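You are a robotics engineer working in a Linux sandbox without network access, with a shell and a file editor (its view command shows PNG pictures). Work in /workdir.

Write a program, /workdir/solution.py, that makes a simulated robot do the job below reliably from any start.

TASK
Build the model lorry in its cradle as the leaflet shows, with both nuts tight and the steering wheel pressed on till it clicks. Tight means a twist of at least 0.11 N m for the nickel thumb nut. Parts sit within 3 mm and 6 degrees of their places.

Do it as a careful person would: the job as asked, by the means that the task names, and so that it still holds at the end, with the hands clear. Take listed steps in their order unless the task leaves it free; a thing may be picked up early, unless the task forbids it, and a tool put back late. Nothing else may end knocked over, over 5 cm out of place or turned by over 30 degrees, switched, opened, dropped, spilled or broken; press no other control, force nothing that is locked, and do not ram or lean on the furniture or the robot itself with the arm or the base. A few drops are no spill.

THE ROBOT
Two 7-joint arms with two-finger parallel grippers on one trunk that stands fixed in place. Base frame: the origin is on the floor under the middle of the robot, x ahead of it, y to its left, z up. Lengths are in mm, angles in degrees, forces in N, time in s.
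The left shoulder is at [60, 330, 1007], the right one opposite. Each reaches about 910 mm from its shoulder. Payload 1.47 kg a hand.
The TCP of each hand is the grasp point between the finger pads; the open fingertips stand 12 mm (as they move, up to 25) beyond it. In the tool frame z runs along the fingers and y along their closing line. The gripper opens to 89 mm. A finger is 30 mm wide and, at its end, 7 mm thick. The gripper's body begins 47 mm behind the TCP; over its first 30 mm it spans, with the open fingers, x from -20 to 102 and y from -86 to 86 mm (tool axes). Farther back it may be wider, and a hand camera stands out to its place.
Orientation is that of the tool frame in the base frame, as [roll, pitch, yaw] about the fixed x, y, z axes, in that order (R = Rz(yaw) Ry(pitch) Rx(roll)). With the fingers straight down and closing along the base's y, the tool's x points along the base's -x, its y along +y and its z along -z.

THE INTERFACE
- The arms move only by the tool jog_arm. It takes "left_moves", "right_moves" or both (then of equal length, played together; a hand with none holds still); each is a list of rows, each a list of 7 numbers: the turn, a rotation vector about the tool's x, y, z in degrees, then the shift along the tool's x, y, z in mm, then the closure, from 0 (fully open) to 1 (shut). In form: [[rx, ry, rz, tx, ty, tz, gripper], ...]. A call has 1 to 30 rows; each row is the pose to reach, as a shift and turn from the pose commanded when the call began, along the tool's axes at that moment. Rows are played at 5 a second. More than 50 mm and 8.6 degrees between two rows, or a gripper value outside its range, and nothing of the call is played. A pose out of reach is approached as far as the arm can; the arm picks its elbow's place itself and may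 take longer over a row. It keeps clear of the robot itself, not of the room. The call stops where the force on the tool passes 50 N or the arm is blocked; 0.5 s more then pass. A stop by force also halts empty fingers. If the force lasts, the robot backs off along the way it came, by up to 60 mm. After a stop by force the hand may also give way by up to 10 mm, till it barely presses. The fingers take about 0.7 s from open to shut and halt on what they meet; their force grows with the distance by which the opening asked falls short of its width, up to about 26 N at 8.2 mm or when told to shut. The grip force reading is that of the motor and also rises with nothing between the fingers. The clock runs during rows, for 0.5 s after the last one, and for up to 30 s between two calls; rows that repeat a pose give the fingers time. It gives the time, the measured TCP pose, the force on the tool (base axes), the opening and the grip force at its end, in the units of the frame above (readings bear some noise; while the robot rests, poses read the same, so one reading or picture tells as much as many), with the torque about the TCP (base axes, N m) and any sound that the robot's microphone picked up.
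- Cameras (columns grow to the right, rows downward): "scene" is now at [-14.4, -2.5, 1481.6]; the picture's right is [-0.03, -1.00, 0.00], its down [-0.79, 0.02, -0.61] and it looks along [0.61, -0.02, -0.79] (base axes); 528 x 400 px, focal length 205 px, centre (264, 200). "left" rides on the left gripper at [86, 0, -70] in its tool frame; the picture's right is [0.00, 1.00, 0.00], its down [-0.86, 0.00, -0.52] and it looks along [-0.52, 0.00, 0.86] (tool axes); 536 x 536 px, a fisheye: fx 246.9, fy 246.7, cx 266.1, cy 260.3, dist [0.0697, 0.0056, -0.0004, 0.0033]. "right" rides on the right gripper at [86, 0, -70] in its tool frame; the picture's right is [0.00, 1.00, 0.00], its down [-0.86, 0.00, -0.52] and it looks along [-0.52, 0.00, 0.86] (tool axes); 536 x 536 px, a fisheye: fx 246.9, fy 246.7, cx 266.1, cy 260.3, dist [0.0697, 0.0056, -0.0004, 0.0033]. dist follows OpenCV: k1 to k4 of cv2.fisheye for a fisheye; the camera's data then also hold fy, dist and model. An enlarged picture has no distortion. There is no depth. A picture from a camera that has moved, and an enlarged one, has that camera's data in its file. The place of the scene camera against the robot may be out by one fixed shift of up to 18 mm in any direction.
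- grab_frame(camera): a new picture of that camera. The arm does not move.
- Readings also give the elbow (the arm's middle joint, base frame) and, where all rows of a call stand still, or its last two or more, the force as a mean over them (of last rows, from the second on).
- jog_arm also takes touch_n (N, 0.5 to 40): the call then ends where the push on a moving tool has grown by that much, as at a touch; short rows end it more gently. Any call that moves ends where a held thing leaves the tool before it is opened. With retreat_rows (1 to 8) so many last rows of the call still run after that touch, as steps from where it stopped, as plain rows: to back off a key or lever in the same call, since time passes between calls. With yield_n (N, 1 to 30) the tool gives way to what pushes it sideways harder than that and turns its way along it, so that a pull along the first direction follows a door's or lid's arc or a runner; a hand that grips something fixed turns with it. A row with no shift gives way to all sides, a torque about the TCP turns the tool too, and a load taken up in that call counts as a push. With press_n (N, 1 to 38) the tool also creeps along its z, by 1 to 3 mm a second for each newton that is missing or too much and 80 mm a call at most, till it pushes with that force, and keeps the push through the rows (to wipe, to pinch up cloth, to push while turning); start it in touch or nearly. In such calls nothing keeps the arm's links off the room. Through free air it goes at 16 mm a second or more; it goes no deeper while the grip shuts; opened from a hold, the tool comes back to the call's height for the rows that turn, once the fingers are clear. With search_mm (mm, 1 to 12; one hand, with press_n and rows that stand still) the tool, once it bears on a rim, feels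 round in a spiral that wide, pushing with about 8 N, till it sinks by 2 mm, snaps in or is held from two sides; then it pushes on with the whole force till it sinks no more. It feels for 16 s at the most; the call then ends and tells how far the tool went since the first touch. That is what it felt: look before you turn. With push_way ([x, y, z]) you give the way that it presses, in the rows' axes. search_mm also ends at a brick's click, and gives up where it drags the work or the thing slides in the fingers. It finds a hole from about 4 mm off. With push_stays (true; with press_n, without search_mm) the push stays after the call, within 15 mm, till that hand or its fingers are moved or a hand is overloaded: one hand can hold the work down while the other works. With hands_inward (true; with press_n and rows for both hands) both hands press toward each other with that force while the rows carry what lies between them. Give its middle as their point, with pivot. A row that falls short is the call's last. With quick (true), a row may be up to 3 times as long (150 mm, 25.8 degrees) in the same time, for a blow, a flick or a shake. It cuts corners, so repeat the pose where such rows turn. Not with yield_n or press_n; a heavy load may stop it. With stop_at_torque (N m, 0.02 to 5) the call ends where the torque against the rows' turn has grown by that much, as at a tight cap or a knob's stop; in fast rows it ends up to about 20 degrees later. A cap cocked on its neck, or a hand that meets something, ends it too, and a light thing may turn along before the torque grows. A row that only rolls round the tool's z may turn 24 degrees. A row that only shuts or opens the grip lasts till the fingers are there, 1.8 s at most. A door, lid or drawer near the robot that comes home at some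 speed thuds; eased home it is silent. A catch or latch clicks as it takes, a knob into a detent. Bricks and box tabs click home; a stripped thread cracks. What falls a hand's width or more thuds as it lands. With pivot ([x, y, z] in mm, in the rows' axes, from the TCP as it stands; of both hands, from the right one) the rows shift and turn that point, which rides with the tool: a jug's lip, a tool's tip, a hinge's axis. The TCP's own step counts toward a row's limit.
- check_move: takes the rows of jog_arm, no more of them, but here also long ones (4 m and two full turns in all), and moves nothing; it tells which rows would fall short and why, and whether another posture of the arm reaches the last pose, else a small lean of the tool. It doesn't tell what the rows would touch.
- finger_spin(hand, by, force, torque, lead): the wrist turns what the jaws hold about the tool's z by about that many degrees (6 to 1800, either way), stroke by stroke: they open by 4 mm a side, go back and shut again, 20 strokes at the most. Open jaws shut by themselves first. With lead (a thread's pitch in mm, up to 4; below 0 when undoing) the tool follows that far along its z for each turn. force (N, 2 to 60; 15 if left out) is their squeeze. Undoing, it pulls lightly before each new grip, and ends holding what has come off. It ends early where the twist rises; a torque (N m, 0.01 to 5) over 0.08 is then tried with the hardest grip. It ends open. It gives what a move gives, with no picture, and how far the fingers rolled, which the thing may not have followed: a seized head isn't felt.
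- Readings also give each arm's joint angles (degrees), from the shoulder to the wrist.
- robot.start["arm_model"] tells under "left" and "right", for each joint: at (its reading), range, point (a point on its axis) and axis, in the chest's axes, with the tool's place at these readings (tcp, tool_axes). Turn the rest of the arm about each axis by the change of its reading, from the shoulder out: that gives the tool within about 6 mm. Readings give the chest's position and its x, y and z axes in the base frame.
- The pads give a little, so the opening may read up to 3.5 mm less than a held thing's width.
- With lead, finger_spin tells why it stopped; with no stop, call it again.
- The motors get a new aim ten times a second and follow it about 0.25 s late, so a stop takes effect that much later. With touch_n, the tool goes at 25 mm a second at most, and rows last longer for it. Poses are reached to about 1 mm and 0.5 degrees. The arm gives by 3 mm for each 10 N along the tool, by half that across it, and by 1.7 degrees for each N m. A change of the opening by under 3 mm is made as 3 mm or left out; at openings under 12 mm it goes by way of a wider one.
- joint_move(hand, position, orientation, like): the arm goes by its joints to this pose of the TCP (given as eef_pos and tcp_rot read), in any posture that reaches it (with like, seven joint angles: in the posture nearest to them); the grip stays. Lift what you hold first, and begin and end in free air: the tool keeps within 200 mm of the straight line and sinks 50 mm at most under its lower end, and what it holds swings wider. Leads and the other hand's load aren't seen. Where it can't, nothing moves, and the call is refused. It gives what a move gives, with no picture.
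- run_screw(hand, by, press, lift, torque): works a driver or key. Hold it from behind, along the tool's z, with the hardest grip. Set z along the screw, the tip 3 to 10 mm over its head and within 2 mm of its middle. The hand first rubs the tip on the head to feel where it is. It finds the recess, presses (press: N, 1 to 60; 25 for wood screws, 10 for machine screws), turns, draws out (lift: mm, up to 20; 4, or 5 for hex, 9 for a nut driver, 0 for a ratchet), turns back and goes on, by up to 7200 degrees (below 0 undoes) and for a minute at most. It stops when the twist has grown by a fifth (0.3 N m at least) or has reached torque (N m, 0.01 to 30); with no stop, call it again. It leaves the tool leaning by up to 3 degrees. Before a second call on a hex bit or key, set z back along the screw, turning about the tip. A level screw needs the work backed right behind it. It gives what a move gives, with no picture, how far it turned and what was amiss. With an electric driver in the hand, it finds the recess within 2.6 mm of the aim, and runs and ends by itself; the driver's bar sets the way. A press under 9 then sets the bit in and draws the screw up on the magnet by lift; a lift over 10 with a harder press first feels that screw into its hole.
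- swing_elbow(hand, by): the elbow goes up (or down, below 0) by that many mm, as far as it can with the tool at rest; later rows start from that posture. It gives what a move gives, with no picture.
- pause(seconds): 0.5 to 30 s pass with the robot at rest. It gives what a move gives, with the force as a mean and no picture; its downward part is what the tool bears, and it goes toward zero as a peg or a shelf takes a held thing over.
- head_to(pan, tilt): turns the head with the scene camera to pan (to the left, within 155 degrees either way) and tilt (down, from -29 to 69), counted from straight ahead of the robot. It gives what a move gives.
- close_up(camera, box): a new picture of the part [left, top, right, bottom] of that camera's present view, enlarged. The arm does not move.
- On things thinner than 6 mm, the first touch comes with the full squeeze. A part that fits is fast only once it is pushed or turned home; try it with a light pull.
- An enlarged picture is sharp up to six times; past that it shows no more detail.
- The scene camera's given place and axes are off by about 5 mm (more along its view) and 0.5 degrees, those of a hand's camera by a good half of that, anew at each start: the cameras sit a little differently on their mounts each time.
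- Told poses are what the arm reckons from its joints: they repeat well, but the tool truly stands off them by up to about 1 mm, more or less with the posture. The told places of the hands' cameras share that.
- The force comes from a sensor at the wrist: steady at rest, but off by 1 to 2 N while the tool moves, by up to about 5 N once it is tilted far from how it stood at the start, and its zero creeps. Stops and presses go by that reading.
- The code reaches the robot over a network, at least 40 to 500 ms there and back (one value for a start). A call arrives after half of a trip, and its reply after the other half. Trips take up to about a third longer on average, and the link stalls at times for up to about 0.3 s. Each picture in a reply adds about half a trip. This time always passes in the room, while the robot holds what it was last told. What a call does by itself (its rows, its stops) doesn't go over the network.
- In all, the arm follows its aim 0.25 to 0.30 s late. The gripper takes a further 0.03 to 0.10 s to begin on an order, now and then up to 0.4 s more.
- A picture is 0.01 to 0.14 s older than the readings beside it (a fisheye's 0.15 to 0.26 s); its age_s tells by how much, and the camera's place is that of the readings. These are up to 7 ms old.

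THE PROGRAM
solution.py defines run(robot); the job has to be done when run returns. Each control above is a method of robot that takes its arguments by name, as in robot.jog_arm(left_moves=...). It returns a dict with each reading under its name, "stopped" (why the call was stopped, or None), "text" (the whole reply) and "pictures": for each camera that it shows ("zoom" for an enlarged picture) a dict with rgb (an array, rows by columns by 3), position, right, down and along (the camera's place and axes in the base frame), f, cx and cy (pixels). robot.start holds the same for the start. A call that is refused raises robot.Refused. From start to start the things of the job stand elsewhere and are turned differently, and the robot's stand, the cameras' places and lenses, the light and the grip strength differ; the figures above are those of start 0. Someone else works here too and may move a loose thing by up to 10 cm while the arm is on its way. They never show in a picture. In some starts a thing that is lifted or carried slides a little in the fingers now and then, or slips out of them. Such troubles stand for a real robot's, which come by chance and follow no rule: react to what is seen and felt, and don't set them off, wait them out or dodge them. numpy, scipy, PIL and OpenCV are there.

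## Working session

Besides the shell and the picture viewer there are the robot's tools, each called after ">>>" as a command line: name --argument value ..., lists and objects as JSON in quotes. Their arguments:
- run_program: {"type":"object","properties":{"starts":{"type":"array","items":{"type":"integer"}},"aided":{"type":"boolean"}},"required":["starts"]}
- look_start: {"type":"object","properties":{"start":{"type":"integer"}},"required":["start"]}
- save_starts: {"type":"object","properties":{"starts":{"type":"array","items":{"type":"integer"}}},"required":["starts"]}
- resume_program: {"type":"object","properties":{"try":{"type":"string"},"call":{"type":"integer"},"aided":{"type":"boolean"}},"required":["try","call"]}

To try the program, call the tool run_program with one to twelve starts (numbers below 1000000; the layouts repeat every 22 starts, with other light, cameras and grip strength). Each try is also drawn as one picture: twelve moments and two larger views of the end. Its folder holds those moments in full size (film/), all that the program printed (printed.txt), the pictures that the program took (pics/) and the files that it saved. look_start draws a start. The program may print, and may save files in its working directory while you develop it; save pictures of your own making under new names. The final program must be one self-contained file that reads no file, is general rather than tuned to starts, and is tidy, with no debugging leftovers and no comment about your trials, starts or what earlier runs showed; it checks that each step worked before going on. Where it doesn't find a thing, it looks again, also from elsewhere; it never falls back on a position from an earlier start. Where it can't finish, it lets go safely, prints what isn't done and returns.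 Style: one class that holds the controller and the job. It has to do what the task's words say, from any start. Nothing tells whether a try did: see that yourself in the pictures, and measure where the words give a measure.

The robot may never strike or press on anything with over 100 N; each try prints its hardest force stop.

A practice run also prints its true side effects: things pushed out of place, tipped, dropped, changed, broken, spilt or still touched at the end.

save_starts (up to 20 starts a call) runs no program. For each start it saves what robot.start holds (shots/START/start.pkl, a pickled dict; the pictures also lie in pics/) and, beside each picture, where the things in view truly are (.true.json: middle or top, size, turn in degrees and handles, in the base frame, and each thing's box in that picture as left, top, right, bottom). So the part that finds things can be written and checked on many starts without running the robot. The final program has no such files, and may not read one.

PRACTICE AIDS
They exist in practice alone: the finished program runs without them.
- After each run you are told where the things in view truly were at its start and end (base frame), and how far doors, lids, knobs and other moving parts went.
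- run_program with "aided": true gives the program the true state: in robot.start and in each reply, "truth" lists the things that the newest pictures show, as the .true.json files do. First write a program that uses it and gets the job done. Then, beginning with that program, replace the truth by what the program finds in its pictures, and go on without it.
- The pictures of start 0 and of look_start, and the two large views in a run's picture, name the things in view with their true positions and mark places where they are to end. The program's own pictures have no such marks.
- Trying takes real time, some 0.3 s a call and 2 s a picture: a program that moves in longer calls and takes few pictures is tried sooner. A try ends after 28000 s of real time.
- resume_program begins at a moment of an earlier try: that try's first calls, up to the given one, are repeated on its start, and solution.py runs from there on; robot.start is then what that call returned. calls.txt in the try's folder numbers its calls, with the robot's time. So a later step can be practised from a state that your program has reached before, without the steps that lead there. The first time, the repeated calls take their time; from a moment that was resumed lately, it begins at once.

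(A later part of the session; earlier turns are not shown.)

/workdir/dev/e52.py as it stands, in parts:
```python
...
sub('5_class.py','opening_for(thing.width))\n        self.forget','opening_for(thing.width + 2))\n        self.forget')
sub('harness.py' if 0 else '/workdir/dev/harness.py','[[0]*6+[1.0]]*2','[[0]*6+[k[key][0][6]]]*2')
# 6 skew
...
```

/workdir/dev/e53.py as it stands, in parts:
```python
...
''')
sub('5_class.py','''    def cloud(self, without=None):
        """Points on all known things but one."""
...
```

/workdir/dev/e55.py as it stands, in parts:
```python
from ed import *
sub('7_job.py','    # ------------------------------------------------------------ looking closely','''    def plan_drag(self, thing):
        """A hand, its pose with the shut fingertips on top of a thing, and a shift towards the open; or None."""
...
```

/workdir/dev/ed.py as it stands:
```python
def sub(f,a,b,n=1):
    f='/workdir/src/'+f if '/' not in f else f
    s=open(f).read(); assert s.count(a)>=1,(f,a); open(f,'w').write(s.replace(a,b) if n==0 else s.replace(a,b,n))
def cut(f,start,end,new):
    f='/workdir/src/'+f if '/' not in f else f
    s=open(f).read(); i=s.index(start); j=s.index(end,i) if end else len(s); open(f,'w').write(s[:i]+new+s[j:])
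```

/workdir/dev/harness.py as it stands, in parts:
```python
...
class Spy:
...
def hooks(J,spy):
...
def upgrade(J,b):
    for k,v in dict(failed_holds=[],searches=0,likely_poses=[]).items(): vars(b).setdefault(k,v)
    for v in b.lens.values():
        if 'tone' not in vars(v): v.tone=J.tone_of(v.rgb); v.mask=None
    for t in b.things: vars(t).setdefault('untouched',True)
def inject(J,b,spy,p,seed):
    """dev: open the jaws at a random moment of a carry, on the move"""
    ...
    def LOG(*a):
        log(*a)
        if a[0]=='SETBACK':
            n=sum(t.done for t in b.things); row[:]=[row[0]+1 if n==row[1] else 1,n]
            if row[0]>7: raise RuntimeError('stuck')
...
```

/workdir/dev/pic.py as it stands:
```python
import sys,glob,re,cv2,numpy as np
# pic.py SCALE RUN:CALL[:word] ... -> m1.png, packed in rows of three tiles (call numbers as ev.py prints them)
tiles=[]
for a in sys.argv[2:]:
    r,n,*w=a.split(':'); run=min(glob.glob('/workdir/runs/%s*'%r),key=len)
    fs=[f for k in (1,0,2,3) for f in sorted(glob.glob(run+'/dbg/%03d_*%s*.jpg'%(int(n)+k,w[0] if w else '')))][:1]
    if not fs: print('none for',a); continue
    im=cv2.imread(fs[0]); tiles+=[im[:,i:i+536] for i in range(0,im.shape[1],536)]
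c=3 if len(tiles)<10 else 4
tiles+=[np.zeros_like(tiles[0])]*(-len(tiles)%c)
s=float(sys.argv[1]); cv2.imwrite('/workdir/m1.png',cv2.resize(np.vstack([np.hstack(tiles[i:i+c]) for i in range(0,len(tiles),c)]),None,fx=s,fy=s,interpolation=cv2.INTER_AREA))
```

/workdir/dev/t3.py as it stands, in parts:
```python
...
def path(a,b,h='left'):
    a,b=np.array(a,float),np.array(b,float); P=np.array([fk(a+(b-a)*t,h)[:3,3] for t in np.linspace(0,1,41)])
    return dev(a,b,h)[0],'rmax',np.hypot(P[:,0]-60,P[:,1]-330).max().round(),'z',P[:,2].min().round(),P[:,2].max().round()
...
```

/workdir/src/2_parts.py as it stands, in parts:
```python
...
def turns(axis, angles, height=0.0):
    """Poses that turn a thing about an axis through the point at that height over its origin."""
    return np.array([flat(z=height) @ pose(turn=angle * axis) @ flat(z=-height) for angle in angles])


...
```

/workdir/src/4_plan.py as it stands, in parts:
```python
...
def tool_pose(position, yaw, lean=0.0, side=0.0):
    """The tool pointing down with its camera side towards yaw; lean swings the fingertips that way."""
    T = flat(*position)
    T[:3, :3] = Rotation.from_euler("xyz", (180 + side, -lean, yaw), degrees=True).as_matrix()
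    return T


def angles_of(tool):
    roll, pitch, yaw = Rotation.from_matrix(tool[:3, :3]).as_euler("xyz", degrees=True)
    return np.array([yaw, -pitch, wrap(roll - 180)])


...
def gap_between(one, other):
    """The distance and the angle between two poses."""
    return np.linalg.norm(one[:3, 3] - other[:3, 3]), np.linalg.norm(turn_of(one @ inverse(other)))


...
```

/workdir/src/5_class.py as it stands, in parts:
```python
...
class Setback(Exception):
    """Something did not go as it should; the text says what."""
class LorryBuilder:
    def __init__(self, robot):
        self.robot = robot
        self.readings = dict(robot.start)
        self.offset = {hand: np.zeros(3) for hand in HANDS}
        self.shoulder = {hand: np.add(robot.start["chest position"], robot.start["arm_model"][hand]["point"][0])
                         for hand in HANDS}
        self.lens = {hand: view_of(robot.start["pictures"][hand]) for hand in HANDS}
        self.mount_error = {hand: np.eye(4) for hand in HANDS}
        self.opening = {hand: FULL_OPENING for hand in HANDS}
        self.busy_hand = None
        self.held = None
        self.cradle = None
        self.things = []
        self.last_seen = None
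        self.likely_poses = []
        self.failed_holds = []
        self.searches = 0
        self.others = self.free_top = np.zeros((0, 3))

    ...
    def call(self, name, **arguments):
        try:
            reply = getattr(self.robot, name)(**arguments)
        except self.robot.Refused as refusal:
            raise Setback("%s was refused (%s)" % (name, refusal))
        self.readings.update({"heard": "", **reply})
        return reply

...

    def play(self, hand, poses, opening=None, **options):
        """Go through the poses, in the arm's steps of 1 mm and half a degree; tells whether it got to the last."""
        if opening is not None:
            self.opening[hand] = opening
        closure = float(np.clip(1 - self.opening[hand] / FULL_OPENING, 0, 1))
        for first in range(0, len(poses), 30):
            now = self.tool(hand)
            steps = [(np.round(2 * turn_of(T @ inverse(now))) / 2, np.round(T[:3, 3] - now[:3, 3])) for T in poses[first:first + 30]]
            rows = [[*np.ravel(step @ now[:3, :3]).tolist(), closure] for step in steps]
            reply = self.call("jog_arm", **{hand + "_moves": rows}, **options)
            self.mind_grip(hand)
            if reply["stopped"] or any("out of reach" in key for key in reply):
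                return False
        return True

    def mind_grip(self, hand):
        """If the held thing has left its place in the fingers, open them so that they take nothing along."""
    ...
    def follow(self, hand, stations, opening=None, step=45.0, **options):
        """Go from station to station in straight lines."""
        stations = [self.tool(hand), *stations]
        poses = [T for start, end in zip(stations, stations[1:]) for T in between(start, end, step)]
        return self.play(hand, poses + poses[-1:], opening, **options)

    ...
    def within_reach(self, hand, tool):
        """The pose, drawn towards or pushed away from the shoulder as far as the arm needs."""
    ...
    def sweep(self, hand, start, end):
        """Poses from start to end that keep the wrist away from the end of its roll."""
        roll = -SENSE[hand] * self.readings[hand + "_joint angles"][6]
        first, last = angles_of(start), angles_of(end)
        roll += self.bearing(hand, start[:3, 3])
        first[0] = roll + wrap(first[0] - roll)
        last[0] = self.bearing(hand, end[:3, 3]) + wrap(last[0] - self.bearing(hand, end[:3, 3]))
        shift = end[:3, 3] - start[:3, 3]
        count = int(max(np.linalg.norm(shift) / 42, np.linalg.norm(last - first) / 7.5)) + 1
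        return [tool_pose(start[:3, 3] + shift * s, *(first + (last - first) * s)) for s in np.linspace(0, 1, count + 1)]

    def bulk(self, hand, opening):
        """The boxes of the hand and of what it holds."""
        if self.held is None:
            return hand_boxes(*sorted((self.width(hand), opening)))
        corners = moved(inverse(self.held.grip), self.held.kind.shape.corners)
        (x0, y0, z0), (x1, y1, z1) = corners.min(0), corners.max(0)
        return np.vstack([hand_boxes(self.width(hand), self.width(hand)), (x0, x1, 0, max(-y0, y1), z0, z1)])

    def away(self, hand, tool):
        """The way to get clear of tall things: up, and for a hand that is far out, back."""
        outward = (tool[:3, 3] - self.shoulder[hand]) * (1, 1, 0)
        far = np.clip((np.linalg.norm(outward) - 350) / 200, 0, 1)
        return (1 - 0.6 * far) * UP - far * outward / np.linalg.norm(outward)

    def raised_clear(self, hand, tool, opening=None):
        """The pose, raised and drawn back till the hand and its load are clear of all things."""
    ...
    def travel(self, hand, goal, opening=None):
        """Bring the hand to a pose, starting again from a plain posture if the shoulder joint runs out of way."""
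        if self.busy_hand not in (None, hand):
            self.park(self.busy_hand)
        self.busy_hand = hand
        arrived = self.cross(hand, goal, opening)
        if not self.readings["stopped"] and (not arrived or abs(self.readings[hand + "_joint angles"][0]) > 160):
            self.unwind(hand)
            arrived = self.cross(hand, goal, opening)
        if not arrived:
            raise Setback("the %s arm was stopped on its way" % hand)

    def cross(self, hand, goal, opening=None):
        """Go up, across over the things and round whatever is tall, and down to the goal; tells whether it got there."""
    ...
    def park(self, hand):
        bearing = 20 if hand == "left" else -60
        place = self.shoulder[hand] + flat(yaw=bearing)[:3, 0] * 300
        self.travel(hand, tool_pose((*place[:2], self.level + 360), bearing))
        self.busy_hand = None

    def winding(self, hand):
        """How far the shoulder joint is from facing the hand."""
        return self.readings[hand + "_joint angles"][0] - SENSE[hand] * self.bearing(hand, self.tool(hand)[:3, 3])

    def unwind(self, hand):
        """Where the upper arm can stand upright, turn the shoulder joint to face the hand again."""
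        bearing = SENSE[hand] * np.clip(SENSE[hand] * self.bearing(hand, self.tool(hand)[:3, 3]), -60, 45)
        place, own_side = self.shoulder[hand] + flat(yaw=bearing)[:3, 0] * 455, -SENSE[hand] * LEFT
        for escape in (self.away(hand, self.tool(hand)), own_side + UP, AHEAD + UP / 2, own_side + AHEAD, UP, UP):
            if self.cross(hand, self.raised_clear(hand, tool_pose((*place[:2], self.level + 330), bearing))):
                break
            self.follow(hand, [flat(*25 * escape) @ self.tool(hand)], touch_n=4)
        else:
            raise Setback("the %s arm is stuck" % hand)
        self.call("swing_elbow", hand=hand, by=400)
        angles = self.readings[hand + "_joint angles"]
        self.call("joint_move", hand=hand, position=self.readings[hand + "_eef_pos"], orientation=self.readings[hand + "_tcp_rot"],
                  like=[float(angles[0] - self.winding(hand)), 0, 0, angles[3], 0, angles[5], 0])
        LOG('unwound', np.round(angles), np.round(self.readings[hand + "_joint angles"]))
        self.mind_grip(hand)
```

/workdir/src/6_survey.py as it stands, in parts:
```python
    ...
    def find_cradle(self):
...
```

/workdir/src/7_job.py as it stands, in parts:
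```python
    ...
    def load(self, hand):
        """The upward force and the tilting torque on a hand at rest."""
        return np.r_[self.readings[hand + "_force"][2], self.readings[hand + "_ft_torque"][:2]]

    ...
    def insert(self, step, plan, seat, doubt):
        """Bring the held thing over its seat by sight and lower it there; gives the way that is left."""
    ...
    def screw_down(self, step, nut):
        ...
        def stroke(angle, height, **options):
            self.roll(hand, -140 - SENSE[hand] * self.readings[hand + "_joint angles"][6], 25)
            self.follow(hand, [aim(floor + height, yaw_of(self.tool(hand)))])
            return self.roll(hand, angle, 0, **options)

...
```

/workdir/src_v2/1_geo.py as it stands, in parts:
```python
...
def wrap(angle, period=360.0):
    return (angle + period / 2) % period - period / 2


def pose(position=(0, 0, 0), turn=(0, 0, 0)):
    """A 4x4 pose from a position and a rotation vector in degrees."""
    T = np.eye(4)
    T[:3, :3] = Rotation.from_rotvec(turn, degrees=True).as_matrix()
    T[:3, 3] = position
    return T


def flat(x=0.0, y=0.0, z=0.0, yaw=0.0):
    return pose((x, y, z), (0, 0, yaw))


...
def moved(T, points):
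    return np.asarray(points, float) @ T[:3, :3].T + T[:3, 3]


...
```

```bash
cd /workdir/dev && cat > e56.py <<'EOF'
from ed import *
cut('5_class.py','''        self.shoulder = {hand''','''        self.lens =''','''        self.arm = robot.start["arm_model"]
        self.shoulder = {hand: np.add(robot.start["chest position"], self.arm[hand]["point"][0]) for hand in HANDS}
''')
sub('5_class.py','''    def play(self''','''    def joints(self, hand):
        return self.readings[hand + "_joint angles"]

    def take_posture(self, hand, angles):
        """Go by the joints to where the robot's model of its arm has the tool at these angles."""
        arm = self.arm[hand]
        T = flat(*self.readings["chest position"])
        for angle, at, point, axis in zip(angles, arm["at"], np.array(arm["point"]), np.array(arm["axis"])):
            T = T @ pose(point, (angle - at) * axis) @ flat(*-point)
        turn = Rotation.from_matrix(T[:3, :3] @ np.transpose(arm["tool_axes"]))
        self.call("joint_move", hand=hand, position=moved(T, arm["tcp"]).tolist(), orientation=turn.as_euler("xyz", degrees=True).tolist(),
                  like=[float(angle) for angle in angles])
        self.mind_grip(hand)

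    def play(self''')
cut('5_class.py','''        """Poses from start to end that keep''','''    def bulk(''','''        """Poses from start to end that keep the wrist away from the end of its roll, and bent while it turns."""
        first, last = angles_of(start), angles_of(end)
        roll = self.bearing(hand, start[:3, 3]) - SENSE[hand] * self.joints(hand)[6]
        first[0] = roll + wrap(first[0] - roll)
        last[0] = self.bearing(hand, end[:3, 3]) + wrap(last[0] - self.bearing(hand, end[:3, 3]))
        count = int(max(gap_between(start, end)[0] / 42, np.linalg.norm(last - first) / 7.5)) + 2
        yaws, leans, sides = np.linspace(first, last, count).T
        most = np.maximum(*(abs(lean) - 2 * abs(yaws - yaw) for yaw, lean, _ in (first, last))).clip(25)
        return list(map(tool_pose, np.linspace(start[:3, 3], end[:3, 3], count), yaws, leans.clip(-most, most), sides))

''')
cut('5_class.py','''        """Bring the hand to a pose, starting again''','''            self.unwind(hand)
            arrived''','''        """Bring the hand to a pose, starting again from a plain posture if a joint runs out of way."""
        if self.busy_hand not in (None, hand):
            self.park(self.busy_hand)
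        self.busy_hand = hand
        if self.flipped(hand):
            self.unwind(hand)
        arrived = self.cross(hand, goal, opening)
        if not self.readings["stopped"] and (not arrived or self.flipped(hand) or abs(self.joints(hand)[0]) > 160):
''')
cut('5_class.py','    def winding(',None,'''    def winding(self, hand):
        """How far the shoulder joint is from facing the hand."""
        return self.joints(hand)[0] - SENSE[hand] * self.bearing(hand, self.tool(hand)[:3, 3])

    def flipped(self, hand):
        """Whether the wrist has gone over backwards, where it has little way."""
        return abs(self.joints(hand)[4]) > 90 and self.joints(hand)[5] < -30

    def unwind(self, hand):
        """Get clear of the table and take a plain posture, with the upper arm upright and all else facing the hand."""
        facing = np.clip(SENSE[hand] * self.bearing(hand, self.tool(hand)[:3, 3]), -60, 45)
        bearing, own_side = SENSE[hand] * facing, -SENSE[hand] * LEFT
        home = tool_pose((*(self.shoulder[hand] + flat(yaw=bearing)[:3, 0] * 455)[:2], self.level + 330), bearing)
        for escape in (self.away(hand, self.tool(hand)), own_side + UP, AHEAD + UP / 2, own_side + AHEAD, UP, UP):
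            if self.flipped(hand):
                tool = flat(z=40) @ self.tool(hand)
                self.follow(hand, [tool, self.within_reach(hand, flat(z=max(self.level + 260 - tool[2, 3], 0)) @ tool)])
                for twist, roll in (self.joints(hand)[4::2], (0, 0)):
                    self.take_posture(hand, (facing, -38, 0, 145, twist, 0, roll))
            if self.cross(hand, self.raised_clear(hand, home)) and not self.flipped(hand):
                self.call("swing_elbow", hand=hand, by=400)
                LOG('unwinding', np.round(self.joints(hand)))
                return self.take_posture(hand, (facing, -5, 0, 106, 0, 79, 0))
            self.follow(hand, [flat(*25 * escape) @ self.tool(hand)], touch_n=4)
        raise Setback("the %s arm is stuck" % hand)
''')
sub('7_job.py','self.readings[hand + "_joint angles"][6]','self.joints(hand)[6]')
sub('/workdir/dev/harness.py',"    for t in b.things: vars(t).setdefault('untouched',True)","    for t in b.things: vars(t).setdefault('untouched',True)\n    if 'arm' not in vars(b): b.arm=pickle.load(open(sorted(glob.glob('/workdir/shots/*/start.pkl'))[0],'rb'))['arm_model']")
EOF
python3 e56.py; cd ..; grep -n "joint angles" src/*.py; cat > solution.py <<'EOF'
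import sys; sys.path.insert(0,'/workdir/dev')
import harness,numpy as np
def run(robot):
    J=harness.load(); spy=harness.Spy(robot); harness.hooks(J,spy); J.CHECK=lambda *a:None
    b=J.LorryBuilder(spy); b.find_cradle()
    for h in J.HANDS: b.park(h)
    for h,s in (('left',1),('right',-1)):
        A=J.tool_pose((619,270*s,900),-50*s,70); B=J.tool_pose((531,65*s,950),91*s,-20)
        b.travel(h,A); J.LOG('NEW SWEEP'); b.travel(h,B); b.travel(h,A); J.LOG('OLD SWEEP')
        b.follow(h,[J.tool_pose(p,*a) for p,a in zip(np.linspace(A[:3,3],B[:3,3],25),np.linspace(J.angles_of(A),J.angles_of(B),25))])
        J.LOG('flipped',b.flipped(h)); b.travel(h,J.flat(y=24)@B); J.LOG('flipped',b.flipped(h))
        for yaw in (-20,0,20):
            b.travel(h,J.tool_pose((700,270*s,900),yaw,75)); b.travel(h,J.tool_pose((531,65*s,950),-110*s,-20)); J.LOG('flipped',b.flipped(h))
EOF
```

```text
src/5_class.py:61:        return self.readings[hand + "_joint angles"]
```

>>> run_program --starts '[20]' --aided true

```text
start 20: the program ran to its end; ended at 220 s after 61 calls; force stops 0; side effects: none; picture: runs/055_start20/film.png
truly, at the start (base frame, mm): wheel set middle [399.0, 263.0, 759.0], turned -141.0 degrees; wheel set middle [467.0, 116.0, 759.0], turned -81.0 degrees; wheel set middle [644.0, -81.0, 759.0], turned 28.0 degrees; lorry chassis middle [392.0, -51.0, 767.0], turned -108.0 degrees; brass radiator middle [589.0, 143.0, 757.0], turned -85.0 degrees; teal bonnet middle [659.0, 128.0, 755.0], turned -167.0 degrees; red seat middle [595.0, 273.0, 753.0], turned 82.0 degrees; cream cab middle [504.0, 228.0, 769.0], turned -135.0 degrees; teal cab roof middle [833.0, 180.0, 747.0], turned -101.0 degrees; load bed middle [392.0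, -232.0, 753.0], turned -90.0 degrees; side board middle [527.0, -230.0, 758.0], turned -99.0 degrees; side board middle [563.0, -236.0, 758.0], turned -99.0 degrees; end board middle [598.0, -241.0, 758.0], turned -99.0 degrees; end board middle [634.0, -247.0, 758.0], turned -99.0 degrees; steering wheel middle [566.0, 180.0, 744.0], turned -142.0 degrees; nickel thumb nut middle [629.0, 63.0, 745.0], turned -87.0 degrees
truly, at the end (base frame, mm): wheel set middle [399.0, 263.0, 759.0], turned -141.0 degrees; wheel set middle [467.0, 116.0, 759.0], turned -81.0 degrees; wheel set middle [644.0, -81.0, 759.0], turned 28.0 degrees; lorry chassis middle [392.0, -51.0, 767.0], turned -108.0 degrees; brass radiator middle [589.0, 143.0, 757.0], turned -85.0 degrees; teal bonnet middle [659.0, 128.0, 755.0], turned -167.0 degrees; red seat middle [595.0, 273.0, 753.0], turned 82.0 degrees; cream cab middle [504.0, 228.0, 769.0], turned -135.0 degrees; teal cab roof middle [833.0, 180.0, 747.0], turned -101.0 degrees; load bed middle [392.0, -232.0, 753.0], turned -90.0 degrees; side board middle [527.0, -230.0, 758.0], turned -99.0 degrees; side board middle [563.0, -236.0, 758.0], turned -99.0 degrees; end board middle [598.0, -241.0, 758.0], turned -99.0 degrees; end board middle [634.0, -247.0, 758.0], turned -99.0 degrees; steering wheel middle [566.0, 180.0, 744.0], turned -142.0 degrees; nickel thumb nut middle [629.0, 63.0, 745.0], turned -87.0 degrees
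```

```bash
cd /workdir; sed -n '8,$p' runs/055_start20/log.txt | sed 's/ w [0-9.]* F \[[^]]*\]//' | cut -c1-200
```

```text
7 9/25 jog_a l 2  [342.0, 432.3, 1104.8] [179.8, 0.1, 20.7] [-13, -34, -5, 125, -3, 89, 4]  
8 10/30 jog_a l 22  [618.0, 271.0, 898.1] [-179.8, -69.9, -50.1] [22, 19, -35, 129, 107, 66, -141]  
NEW SWEEP
9 11/32 jog_a l 2  [618.0, 271.0, 898.2] [-179.8, -69.9, -50.1] [22, 19, -35, 129, 107, 66, -141]  
10 12/39 jog_a l 30  [530.6, 65.1, 950.4] [-179.6, 20.0, 91.0] [79, 18, -62, 111, 40, 60, 90]  
11 13/40 jog_a l 1  [530.6, 65.1, 950.4] [179.9, 20.1, 90.8] [80, 17, -62, 111, 40, 60, 90]  
12 13/41 jog_a l 2  [530.6, 65.1, 950.4] [179.9, 20.1, 90.8] [80, 17, -62, 111, 40, 60, 90]  
13 15/48 jog_a l 30  [618.2, 270.2, 901.4] [-179.0, -70.1, -50.8] [20, 18, -33, 129, 106, 65, -141]  
14 15/49 jog_a l 1  [619.6, 269.9, 900.4] [-180.0, -69.8, -49.9] [20, 18, -33, 129, 106, 65, -140]  
OLD SWEEP
15 17/56 jog_a l 26  [530.5, 64.5, 950.8] [-179.6, 19.8, 91.7] [-4, 48, 52, 64, 159, -70, -50]  
flipped True
16 17/57 jog_a l 3  [531.0, 64.6, 1004.5] [-179.6, 19.8, 91.7] [-1, 50, 57, 54, 155, -80, -48]  
17 18/60 joint l 0  [447.3, 148.3, 1106.1] [107.7, 16.8, 66.0] [28, -38, 2, 145, 153, 0, -45]  
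18 19/64 joint l 0  [468.6, 99.1, 1244.6] [179.3, -73.1, -28.6] [29, -38, 0, 145, 0, 0, 1]  
19 20/66 jog_a l 2  [468.7, 99.3, 1244.7] [179.2, -73.1, -28.5] [29, -38, 0, 145, 0, 0, 0]  
20 20/69 jog_a l 14  [455.4, 106.9, 1076.2] [-179.8, 0.0, -29.8] [29, -5, 0, 104, 0, 80, 0]  
21 21/71 swing l 0 {'by': 400} [455.4, 107.0, 1076.3] [-179.8, 0.0, -29.7] [29, -5, 0, 104, 0, 80, 0]  {'left hand out of reach, approached as far as the arm can': 'row 1'}
unwinding [ 29.  -5.   0. 104.  -0.  80.  -0.]
22 21/72 joint l 0  [455.3, 107.0, 1067.6] [-179.8, 0.0, -29.8] [29, -5, 1, 106, 0, 79, 0]  
23 21/73 jog_a l 2  [455.3, 107.0, 1067.6] [-179.8, 0.0, -29.3] [29, -5, 1, 106, 0, 79, 0]  
24 23/78 jog_a l 21  [530.6, 88.1, 949.2] [179.9, 19.9, 91.0] [25, 7, -5, 114, 24, 53, 98]  
flipped False
25 23/80 jog_a l 2  [530.7, 88.1, 949.2] [179.9, 19.9, 90.9] [25, 7, -5, 114, 24, 53, 98]  
26 25/86 jog_a l 29  [699.8, 270.2, 899.2] [178.7, -74.7, -18.8] [12, 43, -21, 121, -29, -65, 22]  
27 25/88 jog_a l 2  [699.8, 270.3, 899.2] [178.8, -74.6, -18.8] [12, 43, -21, 121, -29, -65, 22]  
28 27/95 jog_a l 27  [530.2, 65.4, 949.5] [179.8, 20.3, -110.3] [-12, 34, 64, 94, -48, 86, -49]  
flipped False
29 27/97 jog_a l 2  [530.3, 65.4, 949.4] [179.8, 20.3, -110.3] [-12, 34, 64, 94, -48, 86, -49]  
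30 29/104 jog_a l 29  [700.2, 270.5, 900.9] [179.5, -75.2, 0.7] [30, 42, -25, 127, 7, -59, 15]  
31 30/105 jog_a l 2  [700.1, 270.7, 900.7] [179.5, -75.2, 0.7] [30, 42, -25, 127, 7, -59, 15]  
32 31/112 jog_a l 29  [531.5, 64.4, 949.5] [179.7, 19.8, -109.7] [-14, 37, 68, 93, -50, 88, -47]  
flipped False
33 32/113 jog_a l 2  [531.5, 64.4, 949.5] [179.7, 19.8, -109.7] [-14, 37, 68, 93, -50, 88, -47]  
34 34/120 jog_a l 30  [700.5, 269.6, 900.7] [179.9, -74.9, 19.9] [-7, 25, 22, 120, -134, 52, 147]  
35 34/122 jog_a l 2  [700.4, 269.6, 899.8] [179.8, -75.0, 19.9] [-7, 25, 22, 121, -134, 52, 147]  
36 36/129 jog_a l 30  [531.9, 64.1, 950.3] [-179.9, 19.9, -109.7] [-12, 33, 64, 94, -47, 85, -49]  
flipped False
37 37/130 jog_a l 2  [531.9, 64.1, 950.3] [-179.9, 19.9, -109.7] [-12, 33, 64, 94, -47, 85, -49]  
38 38/135 jog_a l 22  [342.4, 433.7, 1107.0] [-179.8, 0.1, 19.7] [-64, -40, 28, 123, 18, 93, -21]  
39 38/137 jog_a r 2  [209.5, -589.1, 1105.3] [-179.9, -0.1, -59.8] [-25, -38, -23, 124, -14, 92, 16]  
40 40/143 jog_a r 26  [619.8, -270.6, 899.9] [-179.7, -70.0, 49.4] [44, 28, -59, 130, 113, 77, -137]  
NEW SWEEP
41 40/144 jog_a r 2  [619.7, -270.5, 900.0] [-179.6, -70.0, 49.4] [44, 28, -59, 130, 113, 77, -137]  
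42 42/151 jog_a r 30  [530.3, -64.7, 949.8] [-179.9, 19.9, -90.9] [92, 48, -92, 108, 69, 84, 75]  
43 42/153 jog_a r 1  [531.5, -64.6, 949.9] [-179.9, 19.9, -90.9] [92, 48, -91, 108, 69, 84, 75]  
44 43/154 jog_a r 2  [531.5, -64.6, 949.9] [-179.9, 19.9, -90.9] [92, 48, -91, 108, 69, 84, 75]  
45 44/161 jog_a r 30  [619.5, -269.6, 899.1] [-179.5, -70.2, 49.3] [42, 27, -57, 130, 112, 76, -137]  
46 44/162 jog_a r 1  [619.3, -269.6, 900.1] [179.7, -69.7, 50.0] [42, 27, -58, 130, 112, 75, -137]  
OLD SWEEP
47 46/169 jog_a r 26  [530.4, -64.7, 950.0] [180.0, 20.0, -91.0] [92, 46, -90, 108, 67, 82, 76]  
flipped False
48 46/170 jog_a r 2  [530.4, -64.8, 949.8] [-180.0, 19.9, -91.0] [92, 46, -90, 108, 67, 82, 76]  
49 47/172 jog_a r 5  [531.8, -40.2, 949.8] [-180.0, 19.9, -90.9] [92, 48, -89, 106, 69, 82, 78]  
flipped False
50 47/174 jog_a r 2  [531.8, -40.3, 949.8] [-180.0, 19.9, -90.9] [92, 48, -89, 106, 69, 82, 78]  
51 49/180 jog_a r 25  [700.2, -270.4, 900.3] [-180.0, -75.2, -20.2] [56, 52, -40, 120, 48, -42, 9]  
52 49/181 jog_a r 2  [700.2, -270.6, 900.3] [-179.9, -75.2, -20.2] [55, 52, -39, 120, 48, -43, 9]  
53 51/188 jog_a r 30  [531.2, -64.2, 950.4] [-180.0, 20.1, 109.8] [47, 19, -12, 97, -16, 71, -68]  
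flipped False
54 51/189 jog_a r 2  [531.2, -64.2, 950.3] [-180.0, 20.0, 109.8] [47, 19, -12, 97, -16, 71, -68]  
55 53/196 jog_a r 29  [700.9, -269.6, 900.9] [179.4, -75.1, 0.5] [78, 64, -74, 120, 175, 34, -114]  
56 54/198 jog_a r 2  [700.9, -269.8, 900.6] [179.4, -75.1, 0.5] [78, 64, -74, 120, 175, 34, -114]  
57 55/204 jog_a r 29  [530.1, -65.3, 950.0] [179.7, 20.1, 109.9] [93, 40, -72, 97, 18, 71, -92]  
flipped False
58 56/206 jog_a r 2  [530.1, -65.3, 950.0] [179.7, 20.0, 109.9] [93, 40, -72, 97, 18, 71, -92]  
59 58/212 jog_a r 27  [699.8, -270.9, 899.6] [178.7, -74.8, 21.0] [54, 35, -56, 124, 153, 53, -138]  
60 58/214 jog_a r 2  [699.8, -270.9, 899.7] [178.7, -74.8, 21.1] [54, 35, -56, 124, 153, 53, -138]  
61 60/220 jog_a r 27  [530.7, -65.1, 950.0] [180.0, 19.6, 110.3] [91, 36, -69, 97, 15, 70, -90]  
flipped False
```

```bash
cd /workdir; show(){ L=runs/054_start$1/log.txt; n=$(grep -n "SETBACK.*$2" $L | head -1 | cut -d: -f1); sed -n "$((n-$3)),$((n+$4))p" $L | sed 's/\] \[[-0-9, ]*\] /] /;s/array//g' | cut -c1-200; echo; }; show 2 missed 12 1; show 20 missed 11 1;  show 14 home 42 0
```

```text
plan bonnet ('right', 'c1.9 w32', 'tip', ([-0. , -0. , 16.7]), ([69.95,  0.  ,  0.  ]), ([-89.57,  -0.  ,   0.  ]), 'goal 0 room 11.4')
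435 441/750 jog_a r 2  [429.3, -278.2, 856.1] [-179.9, 0.0, 90.2] w 39.5 F [0.5, -1.1, 0.2]  
436 442/752 jog_a r 8  [404.1, -148.2, 826.5] [-179.7, 0.0, 69.5] w 55.5 F [-0.1, -0.4, 0.0]  
   refit bonnet [0.91 0.91 0.91] [ 0.65 -0.95 -0.05] -0.21
plan bonnet ('right', 'c1.8 w32', 'tip', ([-0. , -0. , 16.7]), ([69.73,  0.  ,  0.  ]), ([-89.57,  -0.  ,   0.  ]), 'goal 0 room 12.2')
438 443/754 jog_a r 2  [404.2, -148.4, 826.6] [-179.7, 0.0, 69.5] w 55.5 F [0.0, -0.4, 0.0]  
439 444/755 jog_a r 5  [404.2, -149.4, 802.0] [179.6, -0.3, 69.6] w 45.5 F [0.3, -0.5, 0.3]  
440 444/757 jog_a r 2 {'touch_n': 3} [404.3, -149.6, 787.4] [-179.9, -0.4, 69.6] w 45.5 F [0.0, -0.6, 0.3]  
441 444/758 jog_a r 4 {'touch_n': 3} [404.3, -149.7, 780.2] [-180.0, 0.6, 69.6] w 45.5 F [-0.1, -0.5, 0.1]  
442 445/760 jog_a r 2  [404.3, -149.7, 780.2] [-180.0, 0.6, 69.6] w 21.5 F [-0.3, -0.2, 0.0]  
443 445/761 jog_a r 2  [404.3, -149.7, 780.2] [-180.0, 0.6, 69.6] w 45.5 F [-0.2, -0.6, 0.2]  
444 445/762 jog_a r 2  [404.6, -149.5, 803.2] [-179.7, -0.1, 69.6] w 45.5 F [-0.1, -1.0, 0.0]  
SETBACK the fingers missed the bonnet
445 446/763 jog_a r 2  [404.2, -149.5, 833.7] [-179.7, -0.1, 69.6] w 45.5 F [-0.1, -0.5, -0.5]  

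179 236/390 jog_a r 2  [532.2, -54.3, 849.2] [179.9, 0.1, 90.1] w 65.6 F [0.0, -0.3, -0.8]  
180 237/393 jog_a r 9  [461.7, -236.7, 812.7] [180.0, 0.1, 90.1] w 49.6 F [-0.1, -0.4, -0.5]  
   refit nut [0.59 0.59 0.59] [-0.82  0.41  0.09] 0.0
plan nut ('right', 'c4.4 w19', 'tip', ([0., 0., 7.]), ([89.94, -0.  , -0.  ]), ([59.98, -0.  ,  0.  ]), 'goal 1 room 20.0')
182 239/395 jog_a r 2  [461.8, -236.6, 812.9] [179.9, 0.1, 90.1] w 49.6 F [-0.2, -0.4, -0.5]  
183 240/397 jog_a r 5  [460.0, -236.5, 783.0] [180.0, 0.1, 90.1] w 32.6 F [0.1, -0.2, -0.7]  
184 240/399 jog_a r 2 {'touch_n': 3} [460.2, -236.6, 773.5] [180.0, 0.1, 90.1] w 32.6 F [0.0, -0.2, -0.5]  
185 241/400 jog_a r 3 {'touch_n': 3} [459.9, -236.7, 769.1] [180.0, 0.1, 90.1] w 32.6 F [-0.1, -0.2, -0.7]  
186 241/402 jog_a r 2  [459.8, -236.7, 769.1] [180.0, 0.1, 90.1] w 9.2 F [0.0, -0.3, -0.7]  
187 241/404 jog_a r 2  [459.8, -236.7, 769.2] [180.0, 0.1, 90.1] w 33.3 F [0.0, -0.3, -0.7]  
188 242/405 jog_a r 2  [459.5, -235.6, 782.5] [179.9, 0.1, 90.1] w 33.3 F [0.0, -0.3, -0.6]  
SETBACK the fingers missed the nut
189 242/407 jog_a r 2  [459.9, -235.5, 813.6] [179.9, 0.1, 90.1] w 33.3 F [-0.3, -0.5, -0.8]  

step 4.7 -0.5 [0.06 0.02]
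490 599/928 jog_a r 3  [434.3, -326.9, 837.6] [-179.9, -4.3, -90.3] w 31.9 F [-0.9, -4.6, 4.2]  
step 4.6 0.9 [0.04 0.03]
491 600/930 jog_a r 3  [434.6, -327.2, 837.4] [-179.9, -4.3, -90.3] w 31.9 F [-1.7, -5.1, 6.0]  
step 4.4 2.7 [0.04 0.03]
492 602/931 jog_a r 6 {'touch_n': 2} [434.0, -327.2, 837.5] [-179.9, -4.2, -90.2] w 31.9 F [0.2, -2.6, 1.0] stopped in row 3 (right hand): the force on the tool changed by as muc 
493 603/932 jog_a r 3  [434.0, -327.0, 837.6] [-179.9, -4.3, -90.3] w 31.9 F [-0.4, -4.5, 2.7]  
step 4.6 -0.6 [ 0.04 -0.01]
494 604/933 jog_a r 3  [434.1, -327.0, 837.6] [-179.9, -4.3, -90.3] w 31.9 F [-1.1, -5.1, 4.2]  
step 4.6 0.9 [0.07 0.  ]
495 606/935 jog_a r 3  [434.4, -327.2, 837.3] [-179.9, -4.3, -90.3] w 31.9 F [-1.9, -5.4, 6.3]  
step 4.3 3.0 [ 0.06 -0.01]
496 607/936 jog_a r 6 {'touch_n': 2} [434.4, -327.1, 837.4] [180.0, -4.3, -90.3] w 31.9 F [-0.9, -4.0, 1.8] stopped in row 2 (right hand): the force on the tool changed by as muc 
497 609/937 jog_a r 3  [434.4, -327.0, 837.6] [-179.9, -4.3, -90.3] w 31.9 F [-0.6, -4.3, 2.6]  
step 4.6 -0.7 [-0.01 -0.02]
498 610/939 jog_a r 3  [434.5, -327.0, 837.5] [-179.9, -4.3, -90.3] w 31.9 F [-1.4, -4.8, 4.3]  
step 4.5 1.0 [ 0.   -0.03]
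499 611/940 jog_a r 3  [434.7, -327.2, 837.3] [-179.8, -4.3, -90.3] w 31.9 F [-0.9, -6.2, 6.2]  
step 4.3 2.9 [0. 0.]
500 613/941 jog_a r 2  [434.4, -327.3, 837.3] [-179.8, -4.2, -90.2] w 31.9 F [-0.2, -3.3, 2.1]  
side (-1, 0) 4.3
501 614/942 jog_a r 6 {'touch_n': 2} [434.1, -327.4, 837.3] [-180.0, -4.2, -90.1] w 31.9 F [-0.8, -1.7, 0.3] stopped in row 3 (right hand): the force on the tool changed by as muc 
502 615/944 jog_a r 3  [433.8, -327.3, 837.4] [-179.8, -4.2, -90.2] w 31.9 F [0.3, -2.6, 2.0]  
step 4.4 -1.3 [ 0.07 -0.06]
503 616/945 jog_a r 3  [433.8, -327.3, 837.3] [-179.9, -4.3, -90.3] w 31.9 F [-0.8, -4.5, 4.3]  
step 4.3 1.0 [0.05 0.03]
504 618/946 jog_a r 3  [434.1, -327.5, 835.9] [-179.9, -4.3, -90.3] w 31.9 F [0.1, -4.4, 1.3]  
step 2.9 -2.0 [ 0.07 -0.02]
505 620/948 jog_a r 4 {'touch_n': 2} [433.5, -327.6, 832.5] [-179.9, -4.3, -90.3] w 31.9 F [-0.2, -4.3, 1.3]  
down -0.5 [-0.56 -3.01 -0.24]
506 622/950 jog_a r 2  [433.5, -327.7, 832.3] [-179.9, -4.2, -90.1] w 40.0 F [-0.5, -0.2, 0.0]  
507 622/951 jog_a r 2  [433.4, -326.6, 855.5] [-179.9, -4.2, -90.1] w 40.3 F [-0.5, -0.3, -0.4]  
   lorry 0.66 [ 0.01  0.9  -0.93] [-0.06  0.   -0.03]
   placed seat [0.34 0.   0.34 0.37]
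509 624/953 jog_a r 2  [433.5, -326.4, 860.2] [-179.9, -4.2, -90.1] w 40.3 F [-0.7, -0.2, -0.2]  
510 624/955 jog_a r 6  [378.7, -306.5, 854.5] [-180.0, -4.2, -90.1] w 40.0 F [-0.5, -0.4, -0.3]  
   lorry 0.58 [ 0.14 -0.09  0.39] [-0.08 -0.03  0.04]
   placed seat [0.25 0.18 0.27 0.27]
512 627/957 jog_a r 2  [378.9, -306.4, 854.6] [-179.9, -4.2, -90.2] w 40.0 F [-0.5, -0.4, -0.1]  
513 627/959 jog_a r 8  [507.8, -307.9, 853.2] [180.0, -4.2, -90.1] w 40.3 F [-0.9, -0.2, -0.1]  
   lorry 0.61 [-0.09 -0.17  0.27] [-0.13 -0.04 -0.04]
   placed seat [0.24 0.33 0.25 0.28]
SETBACK the seat is not home
```

```bash
cd /workdir; python3 dev/ev.py 054_start14 440 560 | cut -c1-190; grep -n "truth in hand\|hand seat\|apparent\|^error\|^hover\|^side" runs/054_start14/log.txt | awk -F: '$1>0' | sed -n '/hand seat/,$p' | head -30 | cut -c1-150; ls runs/054_start14/dbg | grep -i seat
```

```text
440 apparent 3.02 SLID
443 apparent 7.57 SLID
447 apparent 3.51 SLID
505 down -0.5
507 placed seat [0.34 0 0.34 0.37]
510 placed seat [0.25 0.18 0.27 0.27]
513 placed seat [0.24 0.33 0.25 0.28]
513 SETBACK the seat is not home
517 search seat [[434.09, -329.36, 794.89]]
526 locate seat 0.81 [433.46 -325.96 796.28] 42.82
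526 sits [11.22 0.24 6.68] [-0.54 -42.82 -0.14] aside 2.0 rise 10.9
529 placed side board [0.78 0.78 0.78 0.75]
529 sits [-0.49 -0.31 0.44] [0.23 -0.15 -0.04] aside 0.6 rise 0.6
529 sits [-0.49 -0.31 0.44] [0.23 -0.15 -0.04] aside 0.6 rise 0.6
532 placed side board [0.78 0.79 0.78 0.73]
532 sits [-0.54 -0.42 0.02] [0.34 -0.21 -0.07] aside 0.8 rise 0.2
532 sits [-0.54 -0.42 0.02] [0.34 -0.21 -0.07] aside 0.8 rise 0.2
532 plan seat (right, c12.7 w32, tip, [14.28, 0, 6.73], [90.1, 32.82, -0.53], [90.13, -10, 0], goal 0 room 2.4) 
535 refit seat [0.93 0.93 0.93] [0.11 0.63 -0.09] 0.22
535 plan seat (right, c11.9 w32, tip, [14.28, 0, 6.73], [90.31, 32.82, -0.53], [90.13, -10, 0], goal 0 room 3.0) 
541 grasp [-0.44 -0.46 -0.28]
556 down 0.6
558 placed seat [0.78 0.78 0.77 0.4]
558 sits [0.3 -0.3 0.23] [-0.6 0.27 -0.17] aside 0.4 rise 0.4
558 sits [0.3 -0.3 0.23] [-0.6 0.27 -0.17] aside 0.4 rise 0.4
667:   hand seat [0.19 0.35] [-3.06  0.16  6.89] [ 0.   -4.57 -0.  ]
669:error [ -0.28 -44.54] [-4.57  0.19 -0.16]
672:   truth in hand [ 3.23 -0.07 25.45] tilt 47
673:   apparent 7.57 SLID
674:   hand seat [0.22 0.44] [ 3.88 -0.03  9.14] [ 0.   -0.94 -0.01]
676:error [-0.26  7.39] [-0.67  0.35  0.18]
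678:   truth in hand [ 2.36  0.21 26.32] tilt 46
679:   apparent 0.88 
680:   hand seat [0.44 0.43] [ 0.81 -0.05  0.18] [ 0.01 -0.19 -0.01]
682:error [-0.46  3.24] [-0.28 -0.19  0.27]
684:   truth in hand [ 3.39  0.57 26.09] tilt 47
685:   apparent 3.51 SLID
686:   hand seat [0.16 0.51] [-5.19  0.21  1.26] [-0.    1.95  0.  ]
688:error [  0.76 -10.69] [ 1.53  0.25 -0.57]
691:hover [-0.84  0.51] [ 0.15 -0.19  0.15]
735:side (-1, 1) 11.8
779:side (-1, 0) 4.3
839:   truth in hand [-16.62  -0.44  20.94] tilt 0
840:   apparent 0.33 
841:   hand seat [0.68 0.72] [-0.52  0.29 -0.03] [-0.   -0.04  0.  ]
843:error [-0.93 44.62] [-0.29 -0.66  0.02]
846:   truth in hand [-16.49   0.36  19.82] tilt 1
847:   apparent 0.19 
848:   hand seat [0.7 0.7] [ 0.2  -0.01  0.12] [-0.01 -0.05  0.01]
850:error [ 0.05 -0.57] [0.28 0.21 0.04]
853:hover [-0.75 -0.47] [ 0.39  0.11 -0.05]
886:   truth in hand [ 2.67  0.   24.07] tilt 0
887:   apparent 0.27 
890:error [  0.67 -44.23] [ 0.04 -0.46 -0.43]
893:   truth in hand [ 3.3   0.18 24.31] tilt 0
433_refit_seat.jpg
433_refit_seat.pkl
441_hand_seat.jpg
441_hand_seat.pkl
444_hand_seat.jpg
444_hand_seat.pkl
446_hand_seat.jpg
446_hand_seat.pkl
448_hand_seat.jpg
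448_hand_seat.pkl
508_placed_seat.jpg
508_placed_seat.pkl
511_placed_seat.jpg
511_placed_seat.pkl
514_placed_seat.jpg
514_placed_seat.pkl
518_search_seat.jpg
518_search_seat.pkl
527_locate_seat.jpg
536_refit_seat.jpg
536_refit_seat.pkl
544_hand_seat.jpg
544_hand_seat.pkl
547_hand_seat.jpg
547_hand_seat.pkl
559_placed_seat.jpg
559_placed_seat.pkl
```

```bash
cd /workdir; sed -n '652,670p' runs/054_start14/log.txt | sed 's/\] \[[-0-9, ]*\] /] /;s/array//g' | cut -c1-200; python3 dev/pic.py 0.6 054_start14:440 054_start14:443 054_start14:447 054_start14:543; grep -h "truth in hand" runs/04[5-9]*/log.txt runs/054*/log.txt | awk '{print $NF}' | sort -n | uniq -c | awk '{printf "%s:%s ",$2,$1}'
```

```text
plan seat ('right', 'c3.9 w32', 'tip', ([10.  , -0.  ,  5.17]), ([53.87,  0.  ,  0.  ]), ([-89.78,  -0.  ,   0.  ]), 'goal 0 room 15.6')
431 518/843 jog_a r 2  [463.3, -379.4, 870.8] [179.8, 0.1, -88.9] w 12.9 F [-0.5, -0.4, -0.4]  
432 520/849 jog_a r 25  [357.7, -202.2, 815.1] [179.7, 0.1, 54.2] w 56.0 F [-0.7, -0.5, -0.2]  
   refit seat [0.78 0.78 0.42 0.78 0.42] [-0.74 -0.03 -0.06] 0.43
plan seat ('right', 'c3.4 w32', 'tip', ([10.  , -0.  ,  5.17]), ([54.3, -0. ,  0. ]), ([-89.78,  -0.  ,   0.  ]), 'goal 0 room 15.9')
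434 522/851 jog_a r 2  [357.8, -202.1, 815.3] [179.7, 0.1, 54.2] w 56.0 F [-0.5, -0.5, -0.3]  
435 522/853 jog_a r 5  [356.8, -202.2, 800.5] [-179.8, -0.4, 54.2] w 45.9 F [-0.4, -0.2, -0.1]  
436 523/855 jog_a r 2 {'touch_n': 3} [356.2, -202.1, 775.7] [179.7, 0.1, 54.2] w 45.9 F [-0.6, -0.1, -0.3]  
437 523/856 jog_a r 3 {'touch_n': 3} [357.8, -202.0, 771.2] [-179.8, -0.4, 54.2] w 45.9 F [-0.3, 0.0, -0.3]  
438 524/858 jog_a r 2  [357.8, -202.0, 771.2] [-179.8, -0.4, 54.2] w 31.9 F [-0.4, -0.1, -0.3]  
grasp [-0.29 -0.52  0.66] [-0.2 -0.4 -0.1] 31.9
439 525/859 jog_a r 3  [357.3, -202.1, 815.6] [-179.8, -0.4, 54.2] w 31.9 F [-0.4, -0.3, -0.6]  
440 528/864 jog_a r 24  [434.1, -279.6, 842.4] [-179.8, -0.1, -89.7] w 31.9 F [-0.8, -0.1, -0.5]  
   truth in hand [ 3.93  0.09 28.95] tilt 36
   apparent 3.02 SLID
   hand seat [0.19 0.35] [-3.06  0.16  6.89] [ 0.   -4.57 -0.  ]
   lorry 0.7 [ 0.68  0.98 -0.34] [ 0.01  0.   -0.13]
error [ -0.28 -44.54] [-4.57  0.19 -0.16]
442 530/866 jog_a r 2  [434.3, -279.7, 871.2] [-179.8, -0.1, -89.7] w 31.9 F [-0.6, -0.2, -0.6]  
0:518 1:191 2:56 3:16 4:4 5:3 6:7 8:1 9:4 11:2 13:2 14:3 15:2 16:1 18:2 36:1 39:1 40:1 45:2 46:1 47:2 90:9 91:1 115:3 143:2 179:2 
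```

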